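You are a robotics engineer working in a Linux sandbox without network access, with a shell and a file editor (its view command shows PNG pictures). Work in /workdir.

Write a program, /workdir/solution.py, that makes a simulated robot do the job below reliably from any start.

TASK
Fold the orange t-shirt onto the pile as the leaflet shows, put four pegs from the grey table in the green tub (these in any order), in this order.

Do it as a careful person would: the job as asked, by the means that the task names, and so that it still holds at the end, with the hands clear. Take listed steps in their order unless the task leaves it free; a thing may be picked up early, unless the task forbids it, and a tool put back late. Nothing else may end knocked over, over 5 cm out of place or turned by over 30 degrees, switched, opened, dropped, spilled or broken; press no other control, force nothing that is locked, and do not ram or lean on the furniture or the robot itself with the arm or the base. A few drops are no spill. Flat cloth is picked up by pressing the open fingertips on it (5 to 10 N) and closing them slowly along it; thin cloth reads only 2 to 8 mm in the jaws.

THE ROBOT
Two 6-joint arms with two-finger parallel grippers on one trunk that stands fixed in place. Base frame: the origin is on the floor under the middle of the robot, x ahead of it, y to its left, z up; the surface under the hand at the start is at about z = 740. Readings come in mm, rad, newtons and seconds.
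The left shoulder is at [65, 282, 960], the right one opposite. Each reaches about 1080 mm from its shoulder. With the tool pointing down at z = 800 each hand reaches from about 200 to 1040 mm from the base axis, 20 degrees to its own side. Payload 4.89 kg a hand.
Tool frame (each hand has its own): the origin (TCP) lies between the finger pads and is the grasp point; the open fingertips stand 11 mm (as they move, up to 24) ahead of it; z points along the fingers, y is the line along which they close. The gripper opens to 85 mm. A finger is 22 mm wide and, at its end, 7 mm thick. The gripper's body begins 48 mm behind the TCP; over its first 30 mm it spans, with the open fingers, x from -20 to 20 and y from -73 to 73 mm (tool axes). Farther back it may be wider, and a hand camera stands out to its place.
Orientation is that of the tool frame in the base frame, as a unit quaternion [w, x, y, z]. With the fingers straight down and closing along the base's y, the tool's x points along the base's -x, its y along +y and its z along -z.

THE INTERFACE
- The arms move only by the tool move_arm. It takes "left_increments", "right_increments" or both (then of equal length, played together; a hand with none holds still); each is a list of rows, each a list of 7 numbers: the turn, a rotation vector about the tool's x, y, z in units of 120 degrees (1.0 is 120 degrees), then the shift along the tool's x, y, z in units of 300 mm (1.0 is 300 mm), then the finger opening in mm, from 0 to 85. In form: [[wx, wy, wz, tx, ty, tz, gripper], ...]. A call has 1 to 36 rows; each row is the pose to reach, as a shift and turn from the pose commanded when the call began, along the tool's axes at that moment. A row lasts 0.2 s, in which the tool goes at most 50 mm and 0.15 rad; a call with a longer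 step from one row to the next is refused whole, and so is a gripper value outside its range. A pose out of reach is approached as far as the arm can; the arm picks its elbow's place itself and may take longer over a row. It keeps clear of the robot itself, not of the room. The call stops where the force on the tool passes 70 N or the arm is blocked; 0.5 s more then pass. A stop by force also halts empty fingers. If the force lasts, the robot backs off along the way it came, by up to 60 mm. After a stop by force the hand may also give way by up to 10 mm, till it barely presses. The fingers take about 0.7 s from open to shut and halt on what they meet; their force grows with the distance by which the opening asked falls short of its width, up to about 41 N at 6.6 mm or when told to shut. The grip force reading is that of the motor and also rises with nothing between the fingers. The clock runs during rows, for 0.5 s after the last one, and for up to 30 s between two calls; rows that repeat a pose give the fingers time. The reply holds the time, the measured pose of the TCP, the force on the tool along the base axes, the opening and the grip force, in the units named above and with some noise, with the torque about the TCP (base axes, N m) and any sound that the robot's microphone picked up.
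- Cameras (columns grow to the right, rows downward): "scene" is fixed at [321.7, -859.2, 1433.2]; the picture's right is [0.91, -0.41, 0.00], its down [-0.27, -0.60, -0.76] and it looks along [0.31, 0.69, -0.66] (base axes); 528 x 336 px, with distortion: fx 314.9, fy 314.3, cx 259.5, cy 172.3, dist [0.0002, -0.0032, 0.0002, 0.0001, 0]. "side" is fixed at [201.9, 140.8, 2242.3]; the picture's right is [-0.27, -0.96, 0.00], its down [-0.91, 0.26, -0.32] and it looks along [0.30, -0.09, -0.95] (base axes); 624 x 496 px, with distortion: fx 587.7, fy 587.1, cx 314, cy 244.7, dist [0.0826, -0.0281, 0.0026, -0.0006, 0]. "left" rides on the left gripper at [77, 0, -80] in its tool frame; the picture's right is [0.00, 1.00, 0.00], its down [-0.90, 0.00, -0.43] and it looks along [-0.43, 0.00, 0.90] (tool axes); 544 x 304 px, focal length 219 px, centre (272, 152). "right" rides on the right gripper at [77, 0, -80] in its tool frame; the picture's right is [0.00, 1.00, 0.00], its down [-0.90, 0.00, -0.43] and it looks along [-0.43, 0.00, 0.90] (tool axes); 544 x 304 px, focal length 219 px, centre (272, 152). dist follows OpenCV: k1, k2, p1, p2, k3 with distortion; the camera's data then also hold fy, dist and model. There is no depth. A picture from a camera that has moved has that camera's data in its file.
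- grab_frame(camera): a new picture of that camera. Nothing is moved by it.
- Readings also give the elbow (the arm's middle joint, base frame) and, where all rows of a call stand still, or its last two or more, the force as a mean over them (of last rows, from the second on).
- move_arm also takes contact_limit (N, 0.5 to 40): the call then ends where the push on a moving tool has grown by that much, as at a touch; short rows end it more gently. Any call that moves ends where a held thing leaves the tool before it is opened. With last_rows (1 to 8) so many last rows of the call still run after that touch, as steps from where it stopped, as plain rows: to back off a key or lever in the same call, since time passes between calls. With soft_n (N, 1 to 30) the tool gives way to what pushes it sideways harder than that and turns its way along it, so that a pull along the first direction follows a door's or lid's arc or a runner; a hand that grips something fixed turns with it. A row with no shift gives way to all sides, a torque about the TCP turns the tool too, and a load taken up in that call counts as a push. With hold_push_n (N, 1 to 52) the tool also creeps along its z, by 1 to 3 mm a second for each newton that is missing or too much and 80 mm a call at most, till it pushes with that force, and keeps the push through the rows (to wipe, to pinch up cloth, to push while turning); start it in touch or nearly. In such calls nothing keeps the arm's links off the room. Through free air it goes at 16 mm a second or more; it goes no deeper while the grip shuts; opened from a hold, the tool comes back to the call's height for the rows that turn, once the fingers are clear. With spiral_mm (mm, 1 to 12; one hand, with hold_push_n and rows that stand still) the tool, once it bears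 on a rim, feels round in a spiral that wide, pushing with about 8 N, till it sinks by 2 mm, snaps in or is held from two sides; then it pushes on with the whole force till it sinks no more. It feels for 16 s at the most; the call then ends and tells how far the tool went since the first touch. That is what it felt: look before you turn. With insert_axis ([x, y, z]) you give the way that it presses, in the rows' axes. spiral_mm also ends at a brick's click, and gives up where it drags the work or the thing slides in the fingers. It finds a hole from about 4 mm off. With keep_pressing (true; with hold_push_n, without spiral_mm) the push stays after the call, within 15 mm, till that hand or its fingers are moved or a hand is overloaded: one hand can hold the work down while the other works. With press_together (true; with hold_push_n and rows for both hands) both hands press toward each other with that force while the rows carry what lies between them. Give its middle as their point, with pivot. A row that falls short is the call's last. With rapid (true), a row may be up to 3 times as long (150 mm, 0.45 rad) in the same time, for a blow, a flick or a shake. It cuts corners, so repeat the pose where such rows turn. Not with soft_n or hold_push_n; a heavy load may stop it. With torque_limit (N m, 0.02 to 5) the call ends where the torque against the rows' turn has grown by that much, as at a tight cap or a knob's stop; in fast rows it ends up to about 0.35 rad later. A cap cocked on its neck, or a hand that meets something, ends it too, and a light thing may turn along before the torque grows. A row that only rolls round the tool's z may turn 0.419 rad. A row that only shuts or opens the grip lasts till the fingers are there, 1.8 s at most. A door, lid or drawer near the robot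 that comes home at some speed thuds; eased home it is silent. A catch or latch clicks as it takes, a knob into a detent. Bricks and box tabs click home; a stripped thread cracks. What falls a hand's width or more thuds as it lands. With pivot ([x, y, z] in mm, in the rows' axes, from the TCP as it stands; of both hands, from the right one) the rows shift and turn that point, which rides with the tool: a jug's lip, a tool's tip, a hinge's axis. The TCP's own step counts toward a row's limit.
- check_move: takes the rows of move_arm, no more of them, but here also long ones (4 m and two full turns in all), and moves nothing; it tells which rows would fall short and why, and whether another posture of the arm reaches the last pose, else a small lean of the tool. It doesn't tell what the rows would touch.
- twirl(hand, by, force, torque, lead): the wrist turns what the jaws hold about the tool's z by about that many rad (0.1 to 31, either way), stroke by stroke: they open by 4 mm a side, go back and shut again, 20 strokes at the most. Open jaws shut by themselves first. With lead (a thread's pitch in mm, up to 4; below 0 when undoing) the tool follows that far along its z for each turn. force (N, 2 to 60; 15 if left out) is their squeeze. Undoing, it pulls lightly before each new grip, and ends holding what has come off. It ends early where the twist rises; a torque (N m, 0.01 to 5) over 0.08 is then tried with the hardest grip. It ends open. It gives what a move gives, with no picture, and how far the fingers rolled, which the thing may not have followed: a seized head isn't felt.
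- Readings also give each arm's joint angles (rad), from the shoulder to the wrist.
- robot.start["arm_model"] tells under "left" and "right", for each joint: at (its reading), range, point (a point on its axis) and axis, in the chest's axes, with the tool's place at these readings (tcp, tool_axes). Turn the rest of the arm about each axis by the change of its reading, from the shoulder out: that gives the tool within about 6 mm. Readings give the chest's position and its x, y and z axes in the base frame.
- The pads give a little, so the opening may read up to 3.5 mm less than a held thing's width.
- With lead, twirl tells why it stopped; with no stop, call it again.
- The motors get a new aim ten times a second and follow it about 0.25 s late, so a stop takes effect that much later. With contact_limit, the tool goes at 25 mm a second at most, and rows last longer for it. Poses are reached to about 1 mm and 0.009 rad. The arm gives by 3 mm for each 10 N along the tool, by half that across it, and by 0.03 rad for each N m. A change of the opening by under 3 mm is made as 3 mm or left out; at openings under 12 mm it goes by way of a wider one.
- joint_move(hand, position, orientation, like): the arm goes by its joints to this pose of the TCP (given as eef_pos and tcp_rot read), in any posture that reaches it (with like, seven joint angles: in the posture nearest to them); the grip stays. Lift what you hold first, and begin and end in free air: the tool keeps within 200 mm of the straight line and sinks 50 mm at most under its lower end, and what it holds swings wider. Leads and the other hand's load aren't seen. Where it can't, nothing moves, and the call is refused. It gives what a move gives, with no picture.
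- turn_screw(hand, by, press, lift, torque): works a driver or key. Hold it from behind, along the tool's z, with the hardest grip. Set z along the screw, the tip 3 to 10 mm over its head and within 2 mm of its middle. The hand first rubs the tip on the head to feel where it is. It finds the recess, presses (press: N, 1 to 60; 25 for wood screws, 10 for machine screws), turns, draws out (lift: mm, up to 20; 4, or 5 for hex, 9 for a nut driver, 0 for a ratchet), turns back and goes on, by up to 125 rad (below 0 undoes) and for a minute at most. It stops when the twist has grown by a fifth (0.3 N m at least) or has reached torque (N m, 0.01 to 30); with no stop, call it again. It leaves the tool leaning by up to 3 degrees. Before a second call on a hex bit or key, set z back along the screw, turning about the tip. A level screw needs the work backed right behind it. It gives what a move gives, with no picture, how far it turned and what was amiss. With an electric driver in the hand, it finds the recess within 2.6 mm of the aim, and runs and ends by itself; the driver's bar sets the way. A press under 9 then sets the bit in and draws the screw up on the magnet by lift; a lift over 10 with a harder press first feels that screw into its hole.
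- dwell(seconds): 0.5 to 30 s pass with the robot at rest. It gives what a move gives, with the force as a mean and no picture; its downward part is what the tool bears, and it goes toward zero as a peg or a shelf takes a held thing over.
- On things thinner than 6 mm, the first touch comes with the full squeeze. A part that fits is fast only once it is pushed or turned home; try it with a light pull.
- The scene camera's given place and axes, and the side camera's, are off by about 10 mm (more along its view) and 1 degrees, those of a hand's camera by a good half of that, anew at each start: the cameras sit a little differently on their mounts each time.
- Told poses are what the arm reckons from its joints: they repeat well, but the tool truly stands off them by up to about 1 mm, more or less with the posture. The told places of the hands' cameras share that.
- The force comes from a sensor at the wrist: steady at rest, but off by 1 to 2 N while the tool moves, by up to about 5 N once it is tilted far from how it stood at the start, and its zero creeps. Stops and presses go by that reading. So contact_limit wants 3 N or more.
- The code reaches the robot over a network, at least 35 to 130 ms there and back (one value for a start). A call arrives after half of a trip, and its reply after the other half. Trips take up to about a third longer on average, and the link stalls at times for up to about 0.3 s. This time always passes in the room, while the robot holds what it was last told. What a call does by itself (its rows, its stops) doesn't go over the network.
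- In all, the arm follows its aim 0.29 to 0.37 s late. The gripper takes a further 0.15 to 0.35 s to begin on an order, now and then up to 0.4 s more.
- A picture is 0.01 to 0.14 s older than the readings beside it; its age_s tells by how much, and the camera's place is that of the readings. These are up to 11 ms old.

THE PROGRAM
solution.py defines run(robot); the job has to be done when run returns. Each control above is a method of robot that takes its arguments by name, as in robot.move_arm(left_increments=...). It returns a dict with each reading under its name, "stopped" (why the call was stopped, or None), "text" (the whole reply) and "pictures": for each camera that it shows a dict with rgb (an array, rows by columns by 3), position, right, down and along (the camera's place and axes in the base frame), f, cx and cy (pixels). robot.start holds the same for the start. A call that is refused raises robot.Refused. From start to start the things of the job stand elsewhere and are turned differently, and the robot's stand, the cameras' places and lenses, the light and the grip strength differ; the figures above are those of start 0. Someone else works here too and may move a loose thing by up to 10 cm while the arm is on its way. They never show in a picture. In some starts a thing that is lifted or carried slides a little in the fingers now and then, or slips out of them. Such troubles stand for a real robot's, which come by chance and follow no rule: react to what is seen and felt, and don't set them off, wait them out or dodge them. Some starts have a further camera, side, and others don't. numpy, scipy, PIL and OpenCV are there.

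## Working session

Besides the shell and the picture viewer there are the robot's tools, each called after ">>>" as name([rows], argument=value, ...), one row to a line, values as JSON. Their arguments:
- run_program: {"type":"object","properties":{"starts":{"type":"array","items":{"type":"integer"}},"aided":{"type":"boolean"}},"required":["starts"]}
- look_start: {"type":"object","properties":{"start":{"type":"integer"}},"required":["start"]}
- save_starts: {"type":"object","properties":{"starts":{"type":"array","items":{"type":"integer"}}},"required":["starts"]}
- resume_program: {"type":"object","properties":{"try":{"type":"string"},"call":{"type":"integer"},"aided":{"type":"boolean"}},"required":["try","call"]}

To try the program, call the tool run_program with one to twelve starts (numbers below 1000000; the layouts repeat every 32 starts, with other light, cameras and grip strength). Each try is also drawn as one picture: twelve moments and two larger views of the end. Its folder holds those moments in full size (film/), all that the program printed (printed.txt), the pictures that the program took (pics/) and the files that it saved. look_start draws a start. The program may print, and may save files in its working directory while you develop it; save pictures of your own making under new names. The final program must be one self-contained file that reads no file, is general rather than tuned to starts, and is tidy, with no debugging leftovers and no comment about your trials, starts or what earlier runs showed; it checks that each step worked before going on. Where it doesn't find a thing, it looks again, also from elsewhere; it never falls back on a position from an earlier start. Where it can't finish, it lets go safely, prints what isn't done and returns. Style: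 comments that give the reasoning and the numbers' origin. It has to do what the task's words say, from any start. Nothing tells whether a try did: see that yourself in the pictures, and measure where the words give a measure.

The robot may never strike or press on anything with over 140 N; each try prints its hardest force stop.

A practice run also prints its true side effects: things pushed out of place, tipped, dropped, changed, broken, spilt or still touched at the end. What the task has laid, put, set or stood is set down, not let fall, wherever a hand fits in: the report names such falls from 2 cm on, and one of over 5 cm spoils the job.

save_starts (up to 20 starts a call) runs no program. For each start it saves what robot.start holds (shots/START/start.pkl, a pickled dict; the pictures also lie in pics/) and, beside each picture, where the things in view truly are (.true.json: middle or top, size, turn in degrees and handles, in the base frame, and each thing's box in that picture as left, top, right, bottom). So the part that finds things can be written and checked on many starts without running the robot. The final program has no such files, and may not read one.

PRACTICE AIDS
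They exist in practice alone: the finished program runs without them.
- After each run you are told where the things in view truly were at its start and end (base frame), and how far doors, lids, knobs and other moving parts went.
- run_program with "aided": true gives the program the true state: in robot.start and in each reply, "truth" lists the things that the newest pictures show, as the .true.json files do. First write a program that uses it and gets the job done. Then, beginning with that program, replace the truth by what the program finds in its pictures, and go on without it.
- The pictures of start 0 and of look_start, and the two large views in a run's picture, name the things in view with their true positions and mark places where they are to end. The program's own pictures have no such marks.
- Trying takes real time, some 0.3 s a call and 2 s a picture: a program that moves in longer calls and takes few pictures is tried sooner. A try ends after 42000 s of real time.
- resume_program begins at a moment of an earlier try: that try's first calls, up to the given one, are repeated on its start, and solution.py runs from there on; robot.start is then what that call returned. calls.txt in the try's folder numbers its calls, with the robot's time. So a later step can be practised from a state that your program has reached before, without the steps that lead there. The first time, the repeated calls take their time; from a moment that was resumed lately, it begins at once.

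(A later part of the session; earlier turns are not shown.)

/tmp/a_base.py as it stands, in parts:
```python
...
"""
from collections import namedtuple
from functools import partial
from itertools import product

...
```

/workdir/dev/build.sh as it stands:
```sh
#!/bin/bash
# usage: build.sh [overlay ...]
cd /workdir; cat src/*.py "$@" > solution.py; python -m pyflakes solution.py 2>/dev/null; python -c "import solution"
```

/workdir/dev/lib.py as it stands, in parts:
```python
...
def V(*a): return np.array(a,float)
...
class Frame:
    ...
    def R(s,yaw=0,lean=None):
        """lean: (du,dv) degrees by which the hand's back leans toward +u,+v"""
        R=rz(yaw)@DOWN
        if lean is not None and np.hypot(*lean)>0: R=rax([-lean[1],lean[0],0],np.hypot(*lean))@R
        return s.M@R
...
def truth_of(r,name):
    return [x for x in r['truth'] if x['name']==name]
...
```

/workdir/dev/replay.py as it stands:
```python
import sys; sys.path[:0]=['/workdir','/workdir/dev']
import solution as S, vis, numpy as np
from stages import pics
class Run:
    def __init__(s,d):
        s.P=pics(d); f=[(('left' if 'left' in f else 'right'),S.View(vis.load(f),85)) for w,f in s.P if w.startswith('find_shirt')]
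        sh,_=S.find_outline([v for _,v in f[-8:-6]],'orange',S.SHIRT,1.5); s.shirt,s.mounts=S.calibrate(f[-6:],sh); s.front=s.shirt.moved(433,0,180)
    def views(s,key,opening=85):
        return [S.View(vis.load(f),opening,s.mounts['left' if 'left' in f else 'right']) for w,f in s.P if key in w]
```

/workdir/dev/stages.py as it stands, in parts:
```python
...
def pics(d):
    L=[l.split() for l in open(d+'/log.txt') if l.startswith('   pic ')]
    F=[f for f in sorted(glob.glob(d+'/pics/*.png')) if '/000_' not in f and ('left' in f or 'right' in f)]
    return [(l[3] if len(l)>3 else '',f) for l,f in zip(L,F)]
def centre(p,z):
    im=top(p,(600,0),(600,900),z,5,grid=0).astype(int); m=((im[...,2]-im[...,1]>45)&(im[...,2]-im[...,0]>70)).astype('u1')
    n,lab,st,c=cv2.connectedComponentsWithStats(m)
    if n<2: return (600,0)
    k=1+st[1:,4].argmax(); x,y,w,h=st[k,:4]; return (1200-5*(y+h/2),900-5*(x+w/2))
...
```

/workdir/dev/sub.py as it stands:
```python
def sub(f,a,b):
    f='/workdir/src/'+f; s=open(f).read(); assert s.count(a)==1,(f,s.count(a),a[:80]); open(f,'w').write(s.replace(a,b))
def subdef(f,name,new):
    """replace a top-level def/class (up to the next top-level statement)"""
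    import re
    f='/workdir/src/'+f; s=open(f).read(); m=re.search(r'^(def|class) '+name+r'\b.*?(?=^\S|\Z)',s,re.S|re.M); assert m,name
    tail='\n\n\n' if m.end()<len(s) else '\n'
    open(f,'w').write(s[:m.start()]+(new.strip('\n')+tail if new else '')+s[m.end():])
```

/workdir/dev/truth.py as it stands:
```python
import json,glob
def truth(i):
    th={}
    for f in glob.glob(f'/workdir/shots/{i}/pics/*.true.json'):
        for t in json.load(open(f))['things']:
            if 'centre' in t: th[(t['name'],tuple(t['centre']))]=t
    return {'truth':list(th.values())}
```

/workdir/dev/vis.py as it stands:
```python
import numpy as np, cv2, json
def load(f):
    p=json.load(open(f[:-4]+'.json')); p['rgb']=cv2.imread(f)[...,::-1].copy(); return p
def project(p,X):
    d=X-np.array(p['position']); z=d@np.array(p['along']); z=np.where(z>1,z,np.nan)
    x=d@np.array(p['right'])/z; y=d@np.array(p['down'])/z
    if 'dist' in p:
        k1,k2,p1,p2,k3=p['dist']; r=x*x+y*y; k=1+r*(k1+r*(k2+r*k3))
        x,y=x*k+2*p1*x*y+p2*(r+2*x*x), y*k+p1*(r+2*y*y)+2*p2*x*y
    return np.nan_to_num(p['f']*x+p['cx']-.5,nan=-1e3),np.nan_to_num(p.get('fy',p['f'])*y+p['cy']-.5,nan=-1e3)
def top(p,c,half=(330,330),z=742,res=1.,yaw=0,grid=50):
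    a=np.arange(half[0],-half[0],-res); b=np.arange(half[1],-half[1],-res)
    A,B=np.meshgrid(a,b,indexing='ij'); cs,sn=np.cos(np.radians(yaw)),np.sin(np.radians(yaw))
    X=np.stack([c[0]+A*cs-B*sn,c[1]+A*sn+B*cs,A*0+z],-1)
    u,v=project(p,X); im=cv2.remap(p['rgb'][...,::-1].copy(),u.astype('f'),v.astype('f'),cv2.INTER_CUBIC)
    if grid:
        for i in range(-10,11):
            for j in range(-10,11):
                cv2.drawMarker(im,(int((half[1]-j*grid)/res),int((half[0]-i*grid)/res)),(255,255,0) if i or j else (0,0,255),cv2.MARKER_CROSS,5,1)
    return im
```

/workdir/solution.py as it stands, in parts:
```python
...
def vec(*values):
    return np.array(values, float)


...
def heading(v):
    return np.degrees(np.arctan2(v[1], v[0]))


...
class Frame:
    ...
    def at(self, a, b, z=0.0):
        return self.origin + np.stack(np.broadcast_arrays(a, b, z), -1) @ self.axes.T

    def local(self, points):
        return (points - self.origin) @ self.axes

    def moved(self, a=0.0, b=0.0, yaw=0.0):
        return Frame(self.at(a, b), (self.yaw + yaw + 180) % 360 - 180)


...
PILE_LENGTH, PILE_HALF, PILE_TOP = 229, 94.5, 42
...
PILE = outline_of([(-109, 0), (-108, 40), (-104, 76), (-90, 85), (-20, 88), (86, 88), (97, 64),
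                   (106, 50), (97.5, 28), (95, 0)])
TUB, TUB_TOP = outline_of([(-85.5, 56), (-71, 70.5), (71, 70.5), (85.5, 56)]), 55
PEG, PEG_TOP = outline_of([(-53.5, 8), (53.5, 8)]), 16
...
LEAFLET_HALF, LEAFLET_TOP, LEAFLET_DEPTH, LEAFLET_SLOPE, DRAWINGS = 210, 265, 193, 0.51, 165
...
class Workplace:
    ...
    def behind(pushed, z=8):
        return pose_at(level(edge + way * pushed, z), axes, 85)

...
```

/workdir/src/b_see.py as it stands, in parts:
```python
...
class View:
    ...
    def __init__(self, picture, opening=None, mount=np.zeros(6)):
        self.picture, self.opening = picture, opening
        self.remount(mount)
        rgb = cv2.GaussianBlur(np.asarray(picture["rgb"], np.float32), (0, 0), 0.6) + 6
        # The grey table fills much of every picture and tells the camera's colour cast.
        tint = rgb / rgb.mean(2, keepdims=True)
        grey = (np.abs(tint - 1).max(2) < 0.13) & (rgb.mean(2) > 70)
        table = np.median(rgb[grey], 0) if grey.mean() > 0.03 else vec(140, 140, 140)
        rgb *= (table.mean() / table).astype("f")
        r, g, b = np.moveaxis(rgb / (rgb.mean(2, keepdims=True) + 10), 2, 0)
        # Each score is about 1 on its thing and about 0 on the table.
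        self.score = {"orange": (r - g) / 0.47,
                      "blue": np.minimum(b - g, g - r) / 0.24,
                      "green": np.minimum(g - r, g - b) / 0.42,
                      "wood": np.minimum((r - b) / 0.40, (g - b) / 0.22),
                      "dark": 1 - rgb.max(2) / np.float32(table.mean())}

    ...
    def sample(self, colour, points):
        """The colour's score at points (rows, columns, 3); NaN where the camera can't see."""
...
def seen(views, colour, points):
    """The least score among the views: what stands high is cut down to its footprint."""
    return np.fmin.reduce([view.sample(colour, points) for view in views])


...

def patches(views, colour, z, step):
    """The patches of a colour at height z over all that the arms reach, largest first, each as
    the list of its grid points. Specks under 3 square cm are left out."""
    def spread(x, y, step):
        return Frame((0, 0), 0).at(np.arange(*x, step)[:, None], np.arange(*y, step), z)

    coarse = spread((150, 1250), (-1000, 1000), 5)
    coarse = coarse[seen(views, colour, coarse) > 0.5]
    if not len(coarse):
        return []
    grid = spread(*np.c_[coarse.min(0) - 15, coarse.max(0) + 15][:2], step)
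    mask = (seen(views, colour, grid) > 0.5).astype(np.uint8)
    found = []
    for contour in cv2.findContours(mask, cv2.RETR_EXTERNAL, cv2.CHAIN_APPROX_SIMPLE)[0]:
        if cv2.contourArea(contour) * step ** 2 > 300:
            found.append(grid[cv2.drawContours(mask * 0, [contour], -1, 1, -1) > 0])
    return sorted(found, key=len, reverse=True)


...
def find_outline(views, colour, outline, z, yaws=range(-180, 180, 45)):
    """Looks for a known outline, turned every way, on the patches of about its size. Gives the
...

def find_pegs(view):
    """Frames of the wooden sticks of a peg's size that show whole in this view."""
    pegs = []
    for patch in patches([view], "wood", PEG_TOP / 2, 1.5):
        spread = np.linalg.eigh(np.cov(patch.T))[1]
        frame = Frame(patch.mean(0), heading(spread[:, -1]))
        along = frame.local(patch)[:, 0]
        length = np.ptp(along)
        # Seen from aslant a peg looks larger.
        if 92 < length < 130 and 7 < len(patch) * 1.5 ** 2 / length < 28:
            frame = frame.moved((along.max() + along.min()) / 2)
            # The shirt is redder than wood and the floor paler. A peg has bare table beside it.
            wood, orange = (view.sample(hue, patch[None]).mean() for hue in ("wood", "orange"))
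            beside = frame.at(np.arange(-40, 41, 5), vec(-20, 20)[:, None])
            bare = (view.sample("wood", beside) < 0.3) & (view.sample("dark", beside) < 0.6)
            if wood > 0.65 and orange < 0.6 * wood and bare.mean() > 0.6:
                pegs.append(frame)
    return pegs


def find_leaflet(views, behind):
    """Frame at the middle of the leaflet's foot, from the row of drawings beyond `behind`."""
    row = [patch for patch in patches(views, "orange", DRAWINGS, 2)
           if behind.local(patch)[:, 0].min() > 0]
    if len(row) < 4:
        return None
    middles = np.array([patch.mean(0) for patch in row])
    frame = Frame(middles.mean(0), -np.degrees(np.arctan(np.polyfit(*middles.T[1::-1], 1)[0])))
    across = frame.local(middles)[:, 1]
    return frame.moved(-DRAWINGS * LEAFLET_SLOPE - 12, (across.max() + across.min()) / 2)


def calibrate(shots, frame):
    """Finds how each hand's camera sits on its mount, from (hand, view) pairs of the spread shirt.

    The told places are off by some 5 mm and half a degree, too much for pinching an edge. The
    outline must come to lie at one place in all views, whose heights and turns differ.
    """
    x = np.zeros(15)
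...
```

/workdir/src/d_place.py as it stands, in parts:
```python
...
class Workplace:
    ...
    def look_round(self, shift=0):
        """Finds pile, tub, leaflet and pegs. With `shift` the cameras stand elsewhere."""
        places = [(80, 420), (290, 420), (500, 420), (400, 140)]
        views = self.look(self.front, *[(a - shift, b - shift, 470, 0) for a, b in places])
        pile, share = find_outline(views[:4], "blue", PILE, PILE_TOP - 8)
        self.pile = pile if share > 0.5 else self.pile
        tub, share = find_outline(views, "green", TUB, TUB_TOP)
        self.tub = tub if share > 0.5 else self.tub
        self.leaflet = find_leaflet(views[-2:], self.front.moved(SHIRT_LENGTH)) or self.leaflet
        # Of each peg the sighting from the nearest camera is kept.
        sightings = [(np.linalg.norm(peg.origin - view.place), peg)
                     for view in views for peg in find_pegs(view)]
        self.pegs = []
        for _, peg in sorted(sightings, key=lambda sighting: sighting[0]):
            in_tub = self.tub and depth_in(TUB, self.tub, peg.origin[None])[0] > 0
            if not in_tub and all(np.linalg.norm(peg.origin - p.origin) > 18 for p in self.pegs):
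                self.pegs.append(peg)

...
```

View /tmp/a.png

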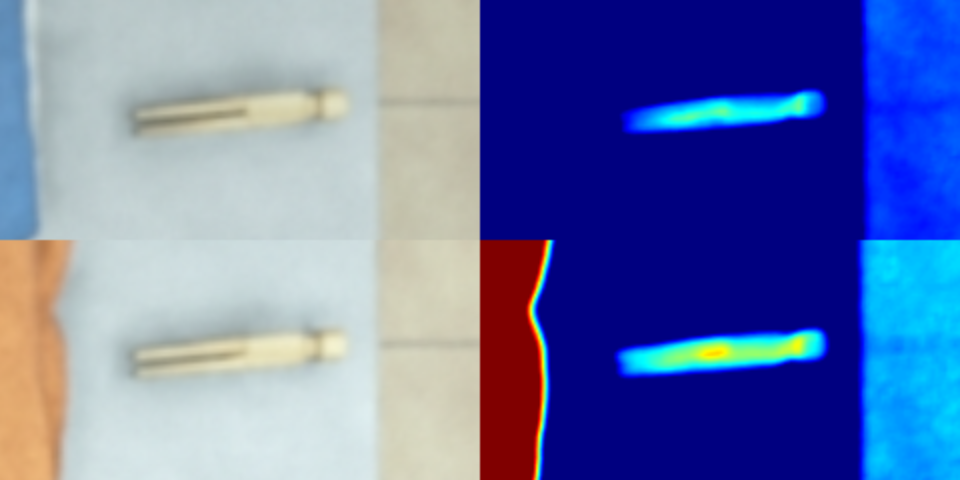

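View /workdir/runs/016_start15/film.png

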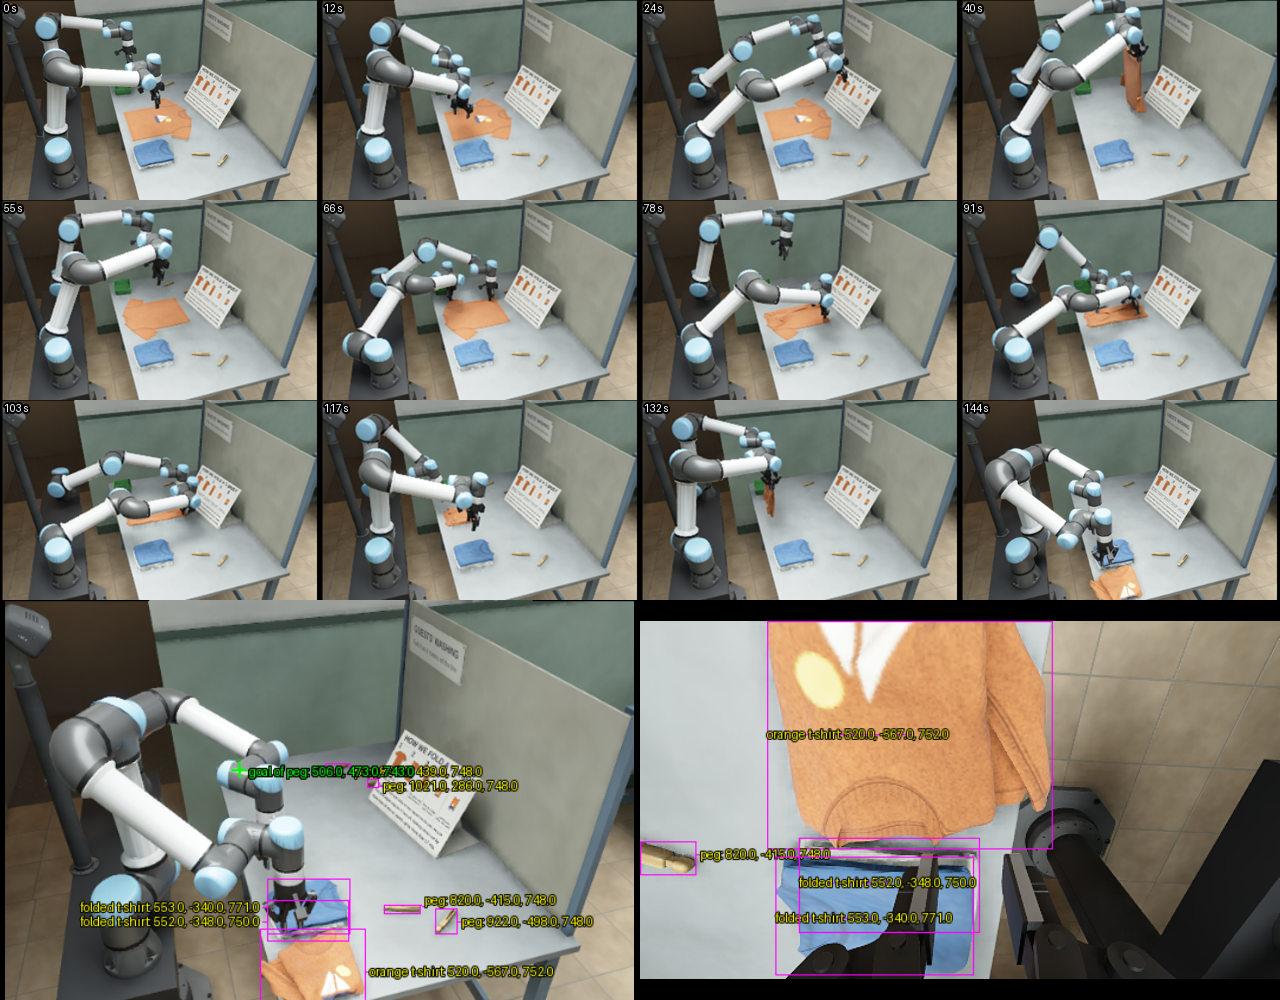

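View /workdir/runs/016_start11/film.png

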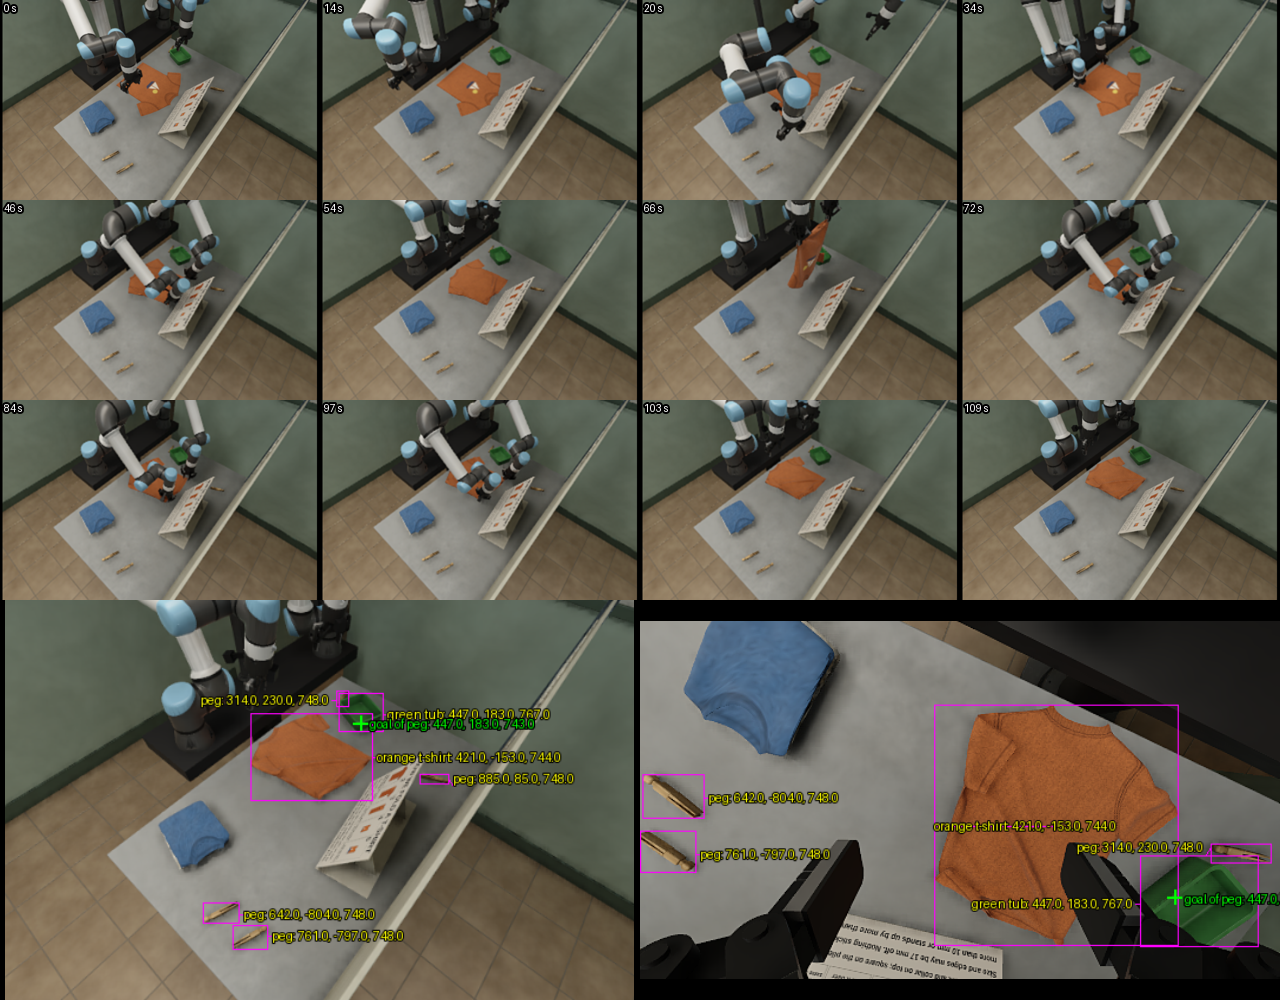

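```bash
cd /workdir; grep "spread" runs/016_start11/log.txt | grep -v "pic\|travel" | cut -c1-200; tail -8 runs/016_start15/calls.txt; ls runs/016_start15/pics | tail -4
```

```text
33.6 107s attempt.turn_face_down.spread.take_hold l tip[244 -86   2] err[-0.3 -0.2 -0.3] w32.5 f[ 1 -1  2] r tip[ 268 -393    6] err[ 0.5 -0.1 -0.4] w32.5 f[1 0 0]  
36.7 224s attempt.turn_face_down.spread.take_hold l tip[260 -87   2] err[-0.5 -1.4  0.5] w3.6 f[-1  0  7] r tip[ 268 -378    3] err[-0.1 -0.2 -1.3] w3.6 f[ 2 -1  8]  
40.6 339s attempt.turn_face_down.spread.carry l tip[558  10 475] err[ 2.  -0.2 -2.9] w3.6 f[ 0 -1  0] r tip[ 581 -281  475] err[-0.8  1.7 -2.6] w3.6 f[0 0 0]  
43.4 420s attempt.turn_face_down.spread.carry l tip[428   3 230] err[ 0.9  0.5 -2.5] w3.6 f[ 0 -1  0] r tip[ 451 -288  230] err[-0.1  2.4 -1.9] w3.6 f[ 0  0 -1]  
46.0 494s attempt.turn_face_down.spread.carry l tip[630  13   6] err[ 0.7  1.9 -3. ] w3.6 f[-2  0  2] r tip[ 653 -278    6] err[0.4 0.7 0.4] w3.6 f[-1  0  8]  
49.8 560s attempt.turn_face_down.spread.release l tip[672  16 102] err[ 0.5  1.9 -4.5] w35.6 f[ 1 -1  0] r tip[ 655 -321   96] err[-0.6  0.8 -2.7] w36.4 f[ 1  0 -1]  
59.3 600s attempt.shake_out.spread.take_hold l tip[649  -5   2] err[-0.6  0.2 -0.3] w32.0 f[ 0 -1  2] r tip[ 663 -287    2] err[ 0.8 -0.6  0.9] w32.0 f[0 0 1]  
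62.5 696s attempt.shake_out.spread.take_hold l tip[632  -6   3] err[-0.6  0.2  1.1] w2.3 f[ 2 -1  6] r tip[ 648 -287    3] err[0.9 0.6 1.8] w3.6 f[2 0 6]  
65.6 787s attempt.shake_out.spread.carry l tip[557   7 475] err[-0.9  0.2 -4.2] w2.3 f[1 0 1] r tip[ 570 -274  475] err[-1.4 -0.4 -3.7] w3.6 f[ 1 -1 -2]  
68.4 851s attempt.shake_out.spread.carry l tip[427   1 230] err[-0.5 -0.7 -3.5] w2.3 f[0 0 0] r tip[ 440 -281  230] err[-1.3 -0.2 -4.2] w3.6 f[ 0 -1 -1]  
71.9 946s attempt.shake_out.spread.carry l tip[629  11   6] err[-0.4 -0.8 -3.3] w2.3 f[-2  0  1] r tip[ 642 -271    6] err[-0.9 -1.3 -3.2] w3.6 f[1 1 1]  
74.8 1002s attempt.shake_out.spread.release l tip[670  13 102] err[-0.5 -0.6 -3.9] w36.4 f[0 0 0] r tip[ 684 -269  102] err[-1.1 -0.9 -3.6] w36.4 f[ 0  0 -1]  
84.1 1044s attempt.shake_out.spread.take_hold l tip[634  16   2] err[-0.3 -0.3  0.3] w32.5 f[0 0 2] r tip[ 642 -265    2] err[ 0.2 -0.   0.5] w32.5 f[ 0 -1  1]  
87.2 1143s attempt.shake_out.spread.take_hold l tip[619  13   2] err[ 0.9 -0.   1. ] w3.1 f[2 0 8] r tip[ 627 -268    3] err[1.  0.3 1.6] w3.9 f[2 0 6]  
90.3 1222s attempt.shake_out.spread.carry l tip[553   1 475] err[-2.3 -1.7 -2.5] w2.9 f[1 0 0] r tip[ 519 -278  475] err[ 0.8  0.2 -3.4] w3.9 f[ 0  0 -2]  
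93.2 1292s attempt.shake_out.spread.carry l tip[423  -6 230] err[-2.3 -1.4 -2. ] w2.9 f[0 0 0] r tip[ 389 -285  230] err[-0.5  0.1 -2.8] w3.9 f[ 0  0 -1]  
96.5 1408s attempt.shake_out.spread.carry l tip[625   4   6] err[-1.9 -0.3 -2.2] w3.1 f[-1  0  1] r tip[ 591 -274    6] err[-1.7 -0.5 -3.1] w3.9 f[1 1 1]  
99.5 1456s attempt.shake_out.spread.release l tip[667   9 102] err[-1.6 -0.7 -2.4] w35.9 f[0 0 0] r tip[ 632 -270  102] err[-0.6 -0.1 -3.7] w35.9 f[ 0 -1 -1]  
78 124.5 s grab_frame
79 125.9 s move_arm
80 129.0 s move_arm
81 131.7 s move_arm
82 136.9 s move_arm
83 140.7 s move_arm
84 143.0 s move_arm
85 144.5 s move_arm
096_left.json
096_left.png
097_right.json
097_right.png
```

```bash
cd /workdir; for s in 11 6 1 2 12 24 18; do echo $s $(grep "turn_face_down.spread.carry" runs/016_start$s/log.txt | awk '{printf "%s ", $1}'); done; python - <<'E'
import sys; sys.path[:0]=['/workdir','/workdir/dev']
from stages import *
ims=[]
for s,k in ((11,2),(11,4),(6,2),(1,2)):
    P=[f for w,f in pics(f'runs/016_start{s}') if 'see_shirt' in w]
    p=load(P[k]); c=centre(p,744); ims.append(top(p,c,(300,300),744,1.4,grid=0))
cv2.imwrite('/tmp/a.png',np.hstack(ims))
E
```

```text
11 40.6 43.4 46.0
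6 39.0 41.8 45.1
1 38.2 40.1 42.7
2 39.6 41.7 44.2
12 39.8 42.1 44.7
24 40.2 43.1 46.6
18 40.7 43.2 46.0
```

View /tmp/a.png

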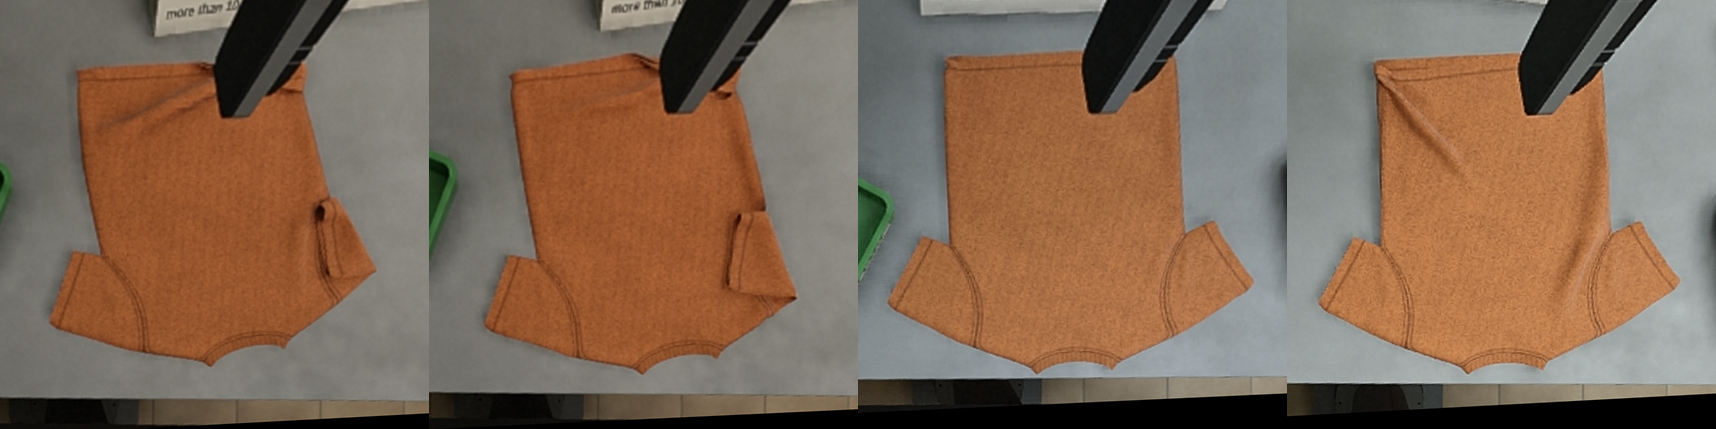

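```bash
cd /workdir; cat > /tmp/ed.py <<'E'
import sys; sys.path.insert(0,'/workdir/dev')
from sub import *
sub('b_see.py','''        # The grey table fills much of every picture and tells the camera's colour cast.
        tint = rgb / rgb.mean(2, keepdims=True)
        grey = (np.abs(tint - 1).max(2) < 0.13) & (rgb.mean(2) > 70)
        table = np.median(rgb[grey], 0) if grey.mean() > 0.03 else vec(140, 140, 140)
''','''        # The grey table tells the camera's colour cast. It is the cooler half of all that is
        # greyish, since floor and screen are warmer.
        tint = rgb / rgb.mean(2, keepdims=True)
        grey = (np.abs(tint - 1).max(2) < 0.13) & (rgb.mean(2) > 70)
        table = vec(140, 140, 140)
        if grey.mean() > 0.03:
            table = np.median(rgb[grey & (tint[..., 2] >= np.median(tint[grey, 2]))], 0)
''')
sub('b_see.py','def patches(views, colour, z, step):','def patches(views, colour, z, step, least=0.5):')
sub('b_see.py','coarse = coarse[seen(views, colour, coarse) > 0.5]','coarse = coarse[seen(views, colour, coarse) > least]')
sub('b_see.py','mask = (seen(views, colour, grid) > 0.5)','mask = (seen(views, colour, grid) > least)')
subdef('b_see.py','find_pegs','''
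def find_pegs(view):
    """Frames of the wooden sticks of a peg's size that show whole in this view. In bright light
    wood looks pale, so a lower score is tried as well."""
    pegs = []
    for least in (0.5, 0.3):
        for patch in patches([view], "wood", PEG_TOP / 2, 1.5, least):
            spread = np.linalg.eigh(np.cov(patch.T))[1]
            frame = Frame(patch.mean(0), heading(spread[:, -1]))
            along = frame.local(patch)[:, 0]
            length, frame = np.ptp(along), frame.moved((along.max() + along.min()) / 2)
            # Seen from aslant a peg looks larger.
            if not (92 < length < 130 and 7 < len(patch) * 1.5 ** 2 / length < 28):
                continue
            # The shirt is redder than wood, and streaks of floor have no bare table beside them.
            wood, orange = (view.sample(hue, patch[None]).mean() for hue in ("wood", "orange"))
            beside = frame.at(np.arange(-40, 41, 5), vec(-20, 20)[:, None])
            bare = (view.sample("wood", beside) < wood - 0.35) & (view.sample("dark", beside) < 0.6)
            known = any(np.linalg.norm(frame.origin - peg.origin) < 18 for peg in pegs)
            if orange < 0.6 * wood and bare.mean() > 0.65 and not known:
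                pegs.append(frame)
    return pegs
''')
subdef('b_see.py','find_leaflet','''
def find_leaflet(views, behind):
    """Frame at the middle of the leaflet's foot, from its five drawings beyond `behind`. Any two
    orange patches are tried as the ends of their row, which are 330 mm apart."""
    middles = [patch.mean(0) for view in views for patch in patches([view], "orange", DRAWINGS, 2)
               if behind.local(patch)[:, 0].min() > 0]

    def misfit(ends):
        row = np.linspace(*ends, 5)
        return cdist(row, middles).min(1).sum() + abs(np.linalg.norm(row[0] - row[4]) - 330)

    rows = [(p, q) for p, q in product(middles, middles) if (p - q) @ behind.v > 250]
    if not rows or min(map(misfit, rows)) > 60:
        return None
    left, right = min(rows, key=misfit)
    frame = Frame((left + right) / 2, heading(left - right) - 90)
    return frame.moved(-DRAWINGS * LEAFLET_SLOPE - 12)
''')
E
python /tmp/ed.py; dev/build.sh; cat > /tmp/pg.py <<'E'
import sys; sys.path[:0]=['/workdir','/workdir/dev']
from replay import *
from truth import truth
import lib,glob,os
from solution import *
for d in sys.argv[1:]:
    if not os.path.exists(d+'/log.txt'): continue
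    i=int(d.split('start')[1])%32
    try: R=Run(d)
    except Exception as e: print(d,'ERR',e); continue
    T=[vec(*p['centre']) for p in lib.truth_of(truth(i),'peg')]; V=R.views('look_round'); n=np.zeros(len(T),int); false=[]; err=0
    for k,view in enumerate(V[:16]):
        for p in find_pegs(view):
            e=[np.linalg.norm(t-p.origin) for t in T]; j=np.argmin(e)
            if e[j]<25: n[j]+=k<8; err=max(err,e[j])
            else: false.append((k,*p.origin[:2].round().astype(int).tolist()))
    L=[find_leaflet(V[k+6:k+8],R.front.moved(433)) for k in range(0,len(V)-7,8)]
    pile,s1=find_outline(V[:4],"blue",PILE,PILE_TOP-8); tub,s2=find_outline(V[:8],"green",TUB,TUB_TOP)
    print(d[5:],n,round(err),false,[l and (*l.at(98,0)[:2].round().astype(int).tolist(),int(round(l.yaw-90))) for l in L[:3]],pile.origin[:2].round(),round(s1,2),round(s2,2),flush=True)
E
ls -d runs/016_start* runs/014_start* runs/012_start* | OMP_NUM_THREADS=1 xargs -P2 -n4 python /tmp/pg.py 2>&1 | grep -v Warn | sort | cut -c1-200
```

```text
012_start0 [2 3 0 1] 10 [] [(1068, -16, -87), (1067, -16, -88), (1063, -21, -87)] [ 559. -392.] 1.0 1.0
012_start10 [4 3 2 3] 12 [] [(1095, 38, -96)] [ 586. -414.] 1.0 1.0
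012_start11 [2 1 2 2] 10 [] [(835, -286, -83)] [ 376. -685.] 1.0 1.0
012_start16 [1 3 0 2] 10 [] [(1074, 186, -96), (1075, 186, -96), None] [ 660. -305.] 1.0 1.0
012_start2 [4 4 2 3] 9 [] [None] [ 420. -457.] 1.0 1.0
012_start21 [2 2 2 3] 10 [] [(1095, 58, -100), (1097, 59, -99), (1097, 65, -99)] [ 616. -355.] 1.0 1.0
012_start6 [4 2 2 5] 10 [] [(813, -68, -90)] [ 418. -464.] 1.0 1.0
012_start8 [4 3 3 4] 10 [] [(1045, -25, -99), (1045, -25, -99), None] [ 535. -442.] 1.0 1.0
014_start0 [2 3 0 1] 10 [] [(1068, -16, -88), (1067, -16, -88), (1063, -21, -87)] [ 559. -392.] 1.0 1.0
014_start1 [1 4 2 3] 10 [] [(896, -141, -98)] [ 422. -545.] 1.0 1.0
014_start10 [4 3 2 3] 13 [] [(1095, 37, -96), (1095, 37, -96), None] [ 586. -414.] 1.0 1.0
014_start11 [2 1 2 2] 10 [] [(835, -285, -83)] [ 376. -685.] 1.0 1.0
014_start16 [1 3 0 2] 10 [] [(1075, 186, -96), (1075, 186, -96), None] [ 661. -305.] 1.0 1.0
014_start19 [1 3 3 3] 9 [] [None, None, None] [ 566. -347.] 1.0 1.0
014_start2 [4 4 2 4] 9 [] [None] [ 420. -457.] 1.0 1.0
014_start24 [2 2 1 2] 9 [] [(1136, 177, -101)] [ 646. -243.] 1.0 1.0
014_start26 [1 4 2 2] 9 [(14, 1121, 41)] [None, None, None] [ 689. -464.] 1.0 1.0
014_start31 [2 3 2 4] 11 [] [(1055, 57, -97), (1054, 57, -97), (1040, 52, -92)] [ 684. -438.] 1.0 1.0
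014_start6 [4 2 2 5] 10 [] [(813, -68, -90)] [ 418. -464.] 1.0 1.0
014_start8 [4 3 3 4] 10 [] [(1045, -25, -99), (1045, -25, -99), None] [ 535. -442.] 1.0 1.0
016_start1 [1 4 2 3] 10 [] [(896, -141, -98), (896, -140, -98), None] [ 422. -545.] 1.0 1.0
016_start11 [2 1 2 2] 10 [] [(835, -286, -83)] [ 376. -685.] 1.0 1.0
016_start12 [3 3 2 2] 10 [] [(1078, 67, -91), (1078, 67, -91), (1068, 58, -89)] [ 553. -352.] 1.0 1.0
016_start15 [2 2 3 3] 14 [] [(1084, -10, -79)] [ 554. -342.] 1.0 1.0
016_start18 [2 1 3 3] 13 [] [(1032, -23, -87), (1032, -24, -87), None] [ 676. -405.] 1.0 1.0
016_start2 [4 4 2 4] 9 [] [None, None, None] [ 420. -457.] 1.0 1.0
016_start23 [1 3 2 2] 10 [] [(1090, 103, -85), (1090, 103, -85), (1093, 111, -85)] [ 647. -308.] 1.0 1.0
016_start24 [2 2 1 2] 9 [] [(1136, 177, -101), (1136, 177, -101), (1135, 183, -100)] [ 646. -243.] 1.0 1.0
016_start26 [1 4 2 2] 9 [] [None, None, None] [ 689. -464.] 1.0 1.0
016_start31 [2 3 2 4] 11 [] [(1054, 57, -97), (1055, 57, -97), (1038, 51, -92)] [ 684. -438.] 1.0 1.0
016_start4 [3 1 4 2] 9 [] [(1041, 21, -88), (1041, 21, -88), None] [ 638. -446.] 1.0 1.0
016_start6 [4 2 2 5] 11 [] [(813, -68, -90), (813, -68, -90), (755, -26, -107)] [ 418. -464.] 1.0 1.0
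```

```bash
cd /workdir; cat > /tmp/ed.py <<'E'
import sys; sys.path.insert(0,'/workdir/dev')
from sub import *
sub('b_see.py','''    middles = [patch.mean(0) for view in views for patch in patches([view], "orange", DRAWINGS, 2)
               if behind.local(patch)[:, 0].min() > 0]
''','''    middles = []
    for view in map(copy, views):
        # What shows beside the fingers counts too, as no edge is measured here.
        view.opening = None
        middles += [patch.mean(0) for patch in patches([view], "orange", DRAWINGS, 2)
                    if behind.local(patch)[:, 0].min() > 0]
''')
sub('a_base.py','from collections import namedtuple\n','from collections import namedtuple\nfrom copy import copy\n')
sub('d_place.py','(400, 140)]','(450, 140)]')
E
python /tmp/ed.py; dev/build.sh; python /tmp/pg.py runs/016_start{2,26,1,4} runs/014_start{19,26,8} 2>&1 | grep -v Warn;  python - <<'E'
import sys; sys.path[:0]=['/workdir','/workdir/dev']
from stages import *
from truth import truth; import lib
ims=[]
for s in (0,16):
    print([p['centre'] for p in lib.truth_of(truth(s),'peg')])
    P=[f for w,f in pics(f'runs/014_start{s}') if 'look_round' in w]
    for k in ((4,6,7) if s==0 else (5,6,7)): ims.append(cv2.imread(P[k]))
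cv2.imwrite('/tmp/a.png',np.vstack([np.hstack(ims[i:i+3]) for i in (0,3)]))
E
```

```text
016_start2 [4 4 2 4] 9 [] [(896, -60, -83), (896, -60, -83), (895, -62, -83)] [ 420. -457.] 1.0 1.0
016_start26 [1 4 2 2] 9 [] [(1098, -160, -88), (1098, -161, -88), (1099, -158, -89)] [ 689. -464.] 1.0 1.0
016_start1 [1 4 2 3] 10 [] [(897, -142, -98), (897, -142, -98), (897, -141, -98)] [ 422. -545.] 1.0 1.0
016_start4 [3 1 4 2] 9 [] [(1041, 21, -88), (1041, 21, -88), (1041, 26, -88)] [ 638. -446.] 1.0 1.0
014_start19 [1 3 3 3] 9 [] [(991, -91, -80), (991, -95, -80), (994, -95, -79)] [ 566. -347.] 1.0 1.0
014_start26 [1 4 2 2] 9 [(14, 1121, 41)] [(1098, -160, -88), (1097, -161, -88), (1099, -158, -89)] [ 689. -464.] 1.0 1.0
014_start8 [4 3 3 4] 10 [] [(1046, -27, -98), (1046, -26, -98), (1049, -27, -100)] [ 535. -442.] 1.0 1.0
[[995.0, -328.0, 748.0], [914.0, 477.0, 748.0], [780.0, 233.0, 748.0], [372.0, -478.0, 748.0]]
[[889.0, -479.0, 748.0], [901.0, 486.0, 748.0], [554.0, -522.0, 748.0], [772.0, 471.0, 748.0]]
```

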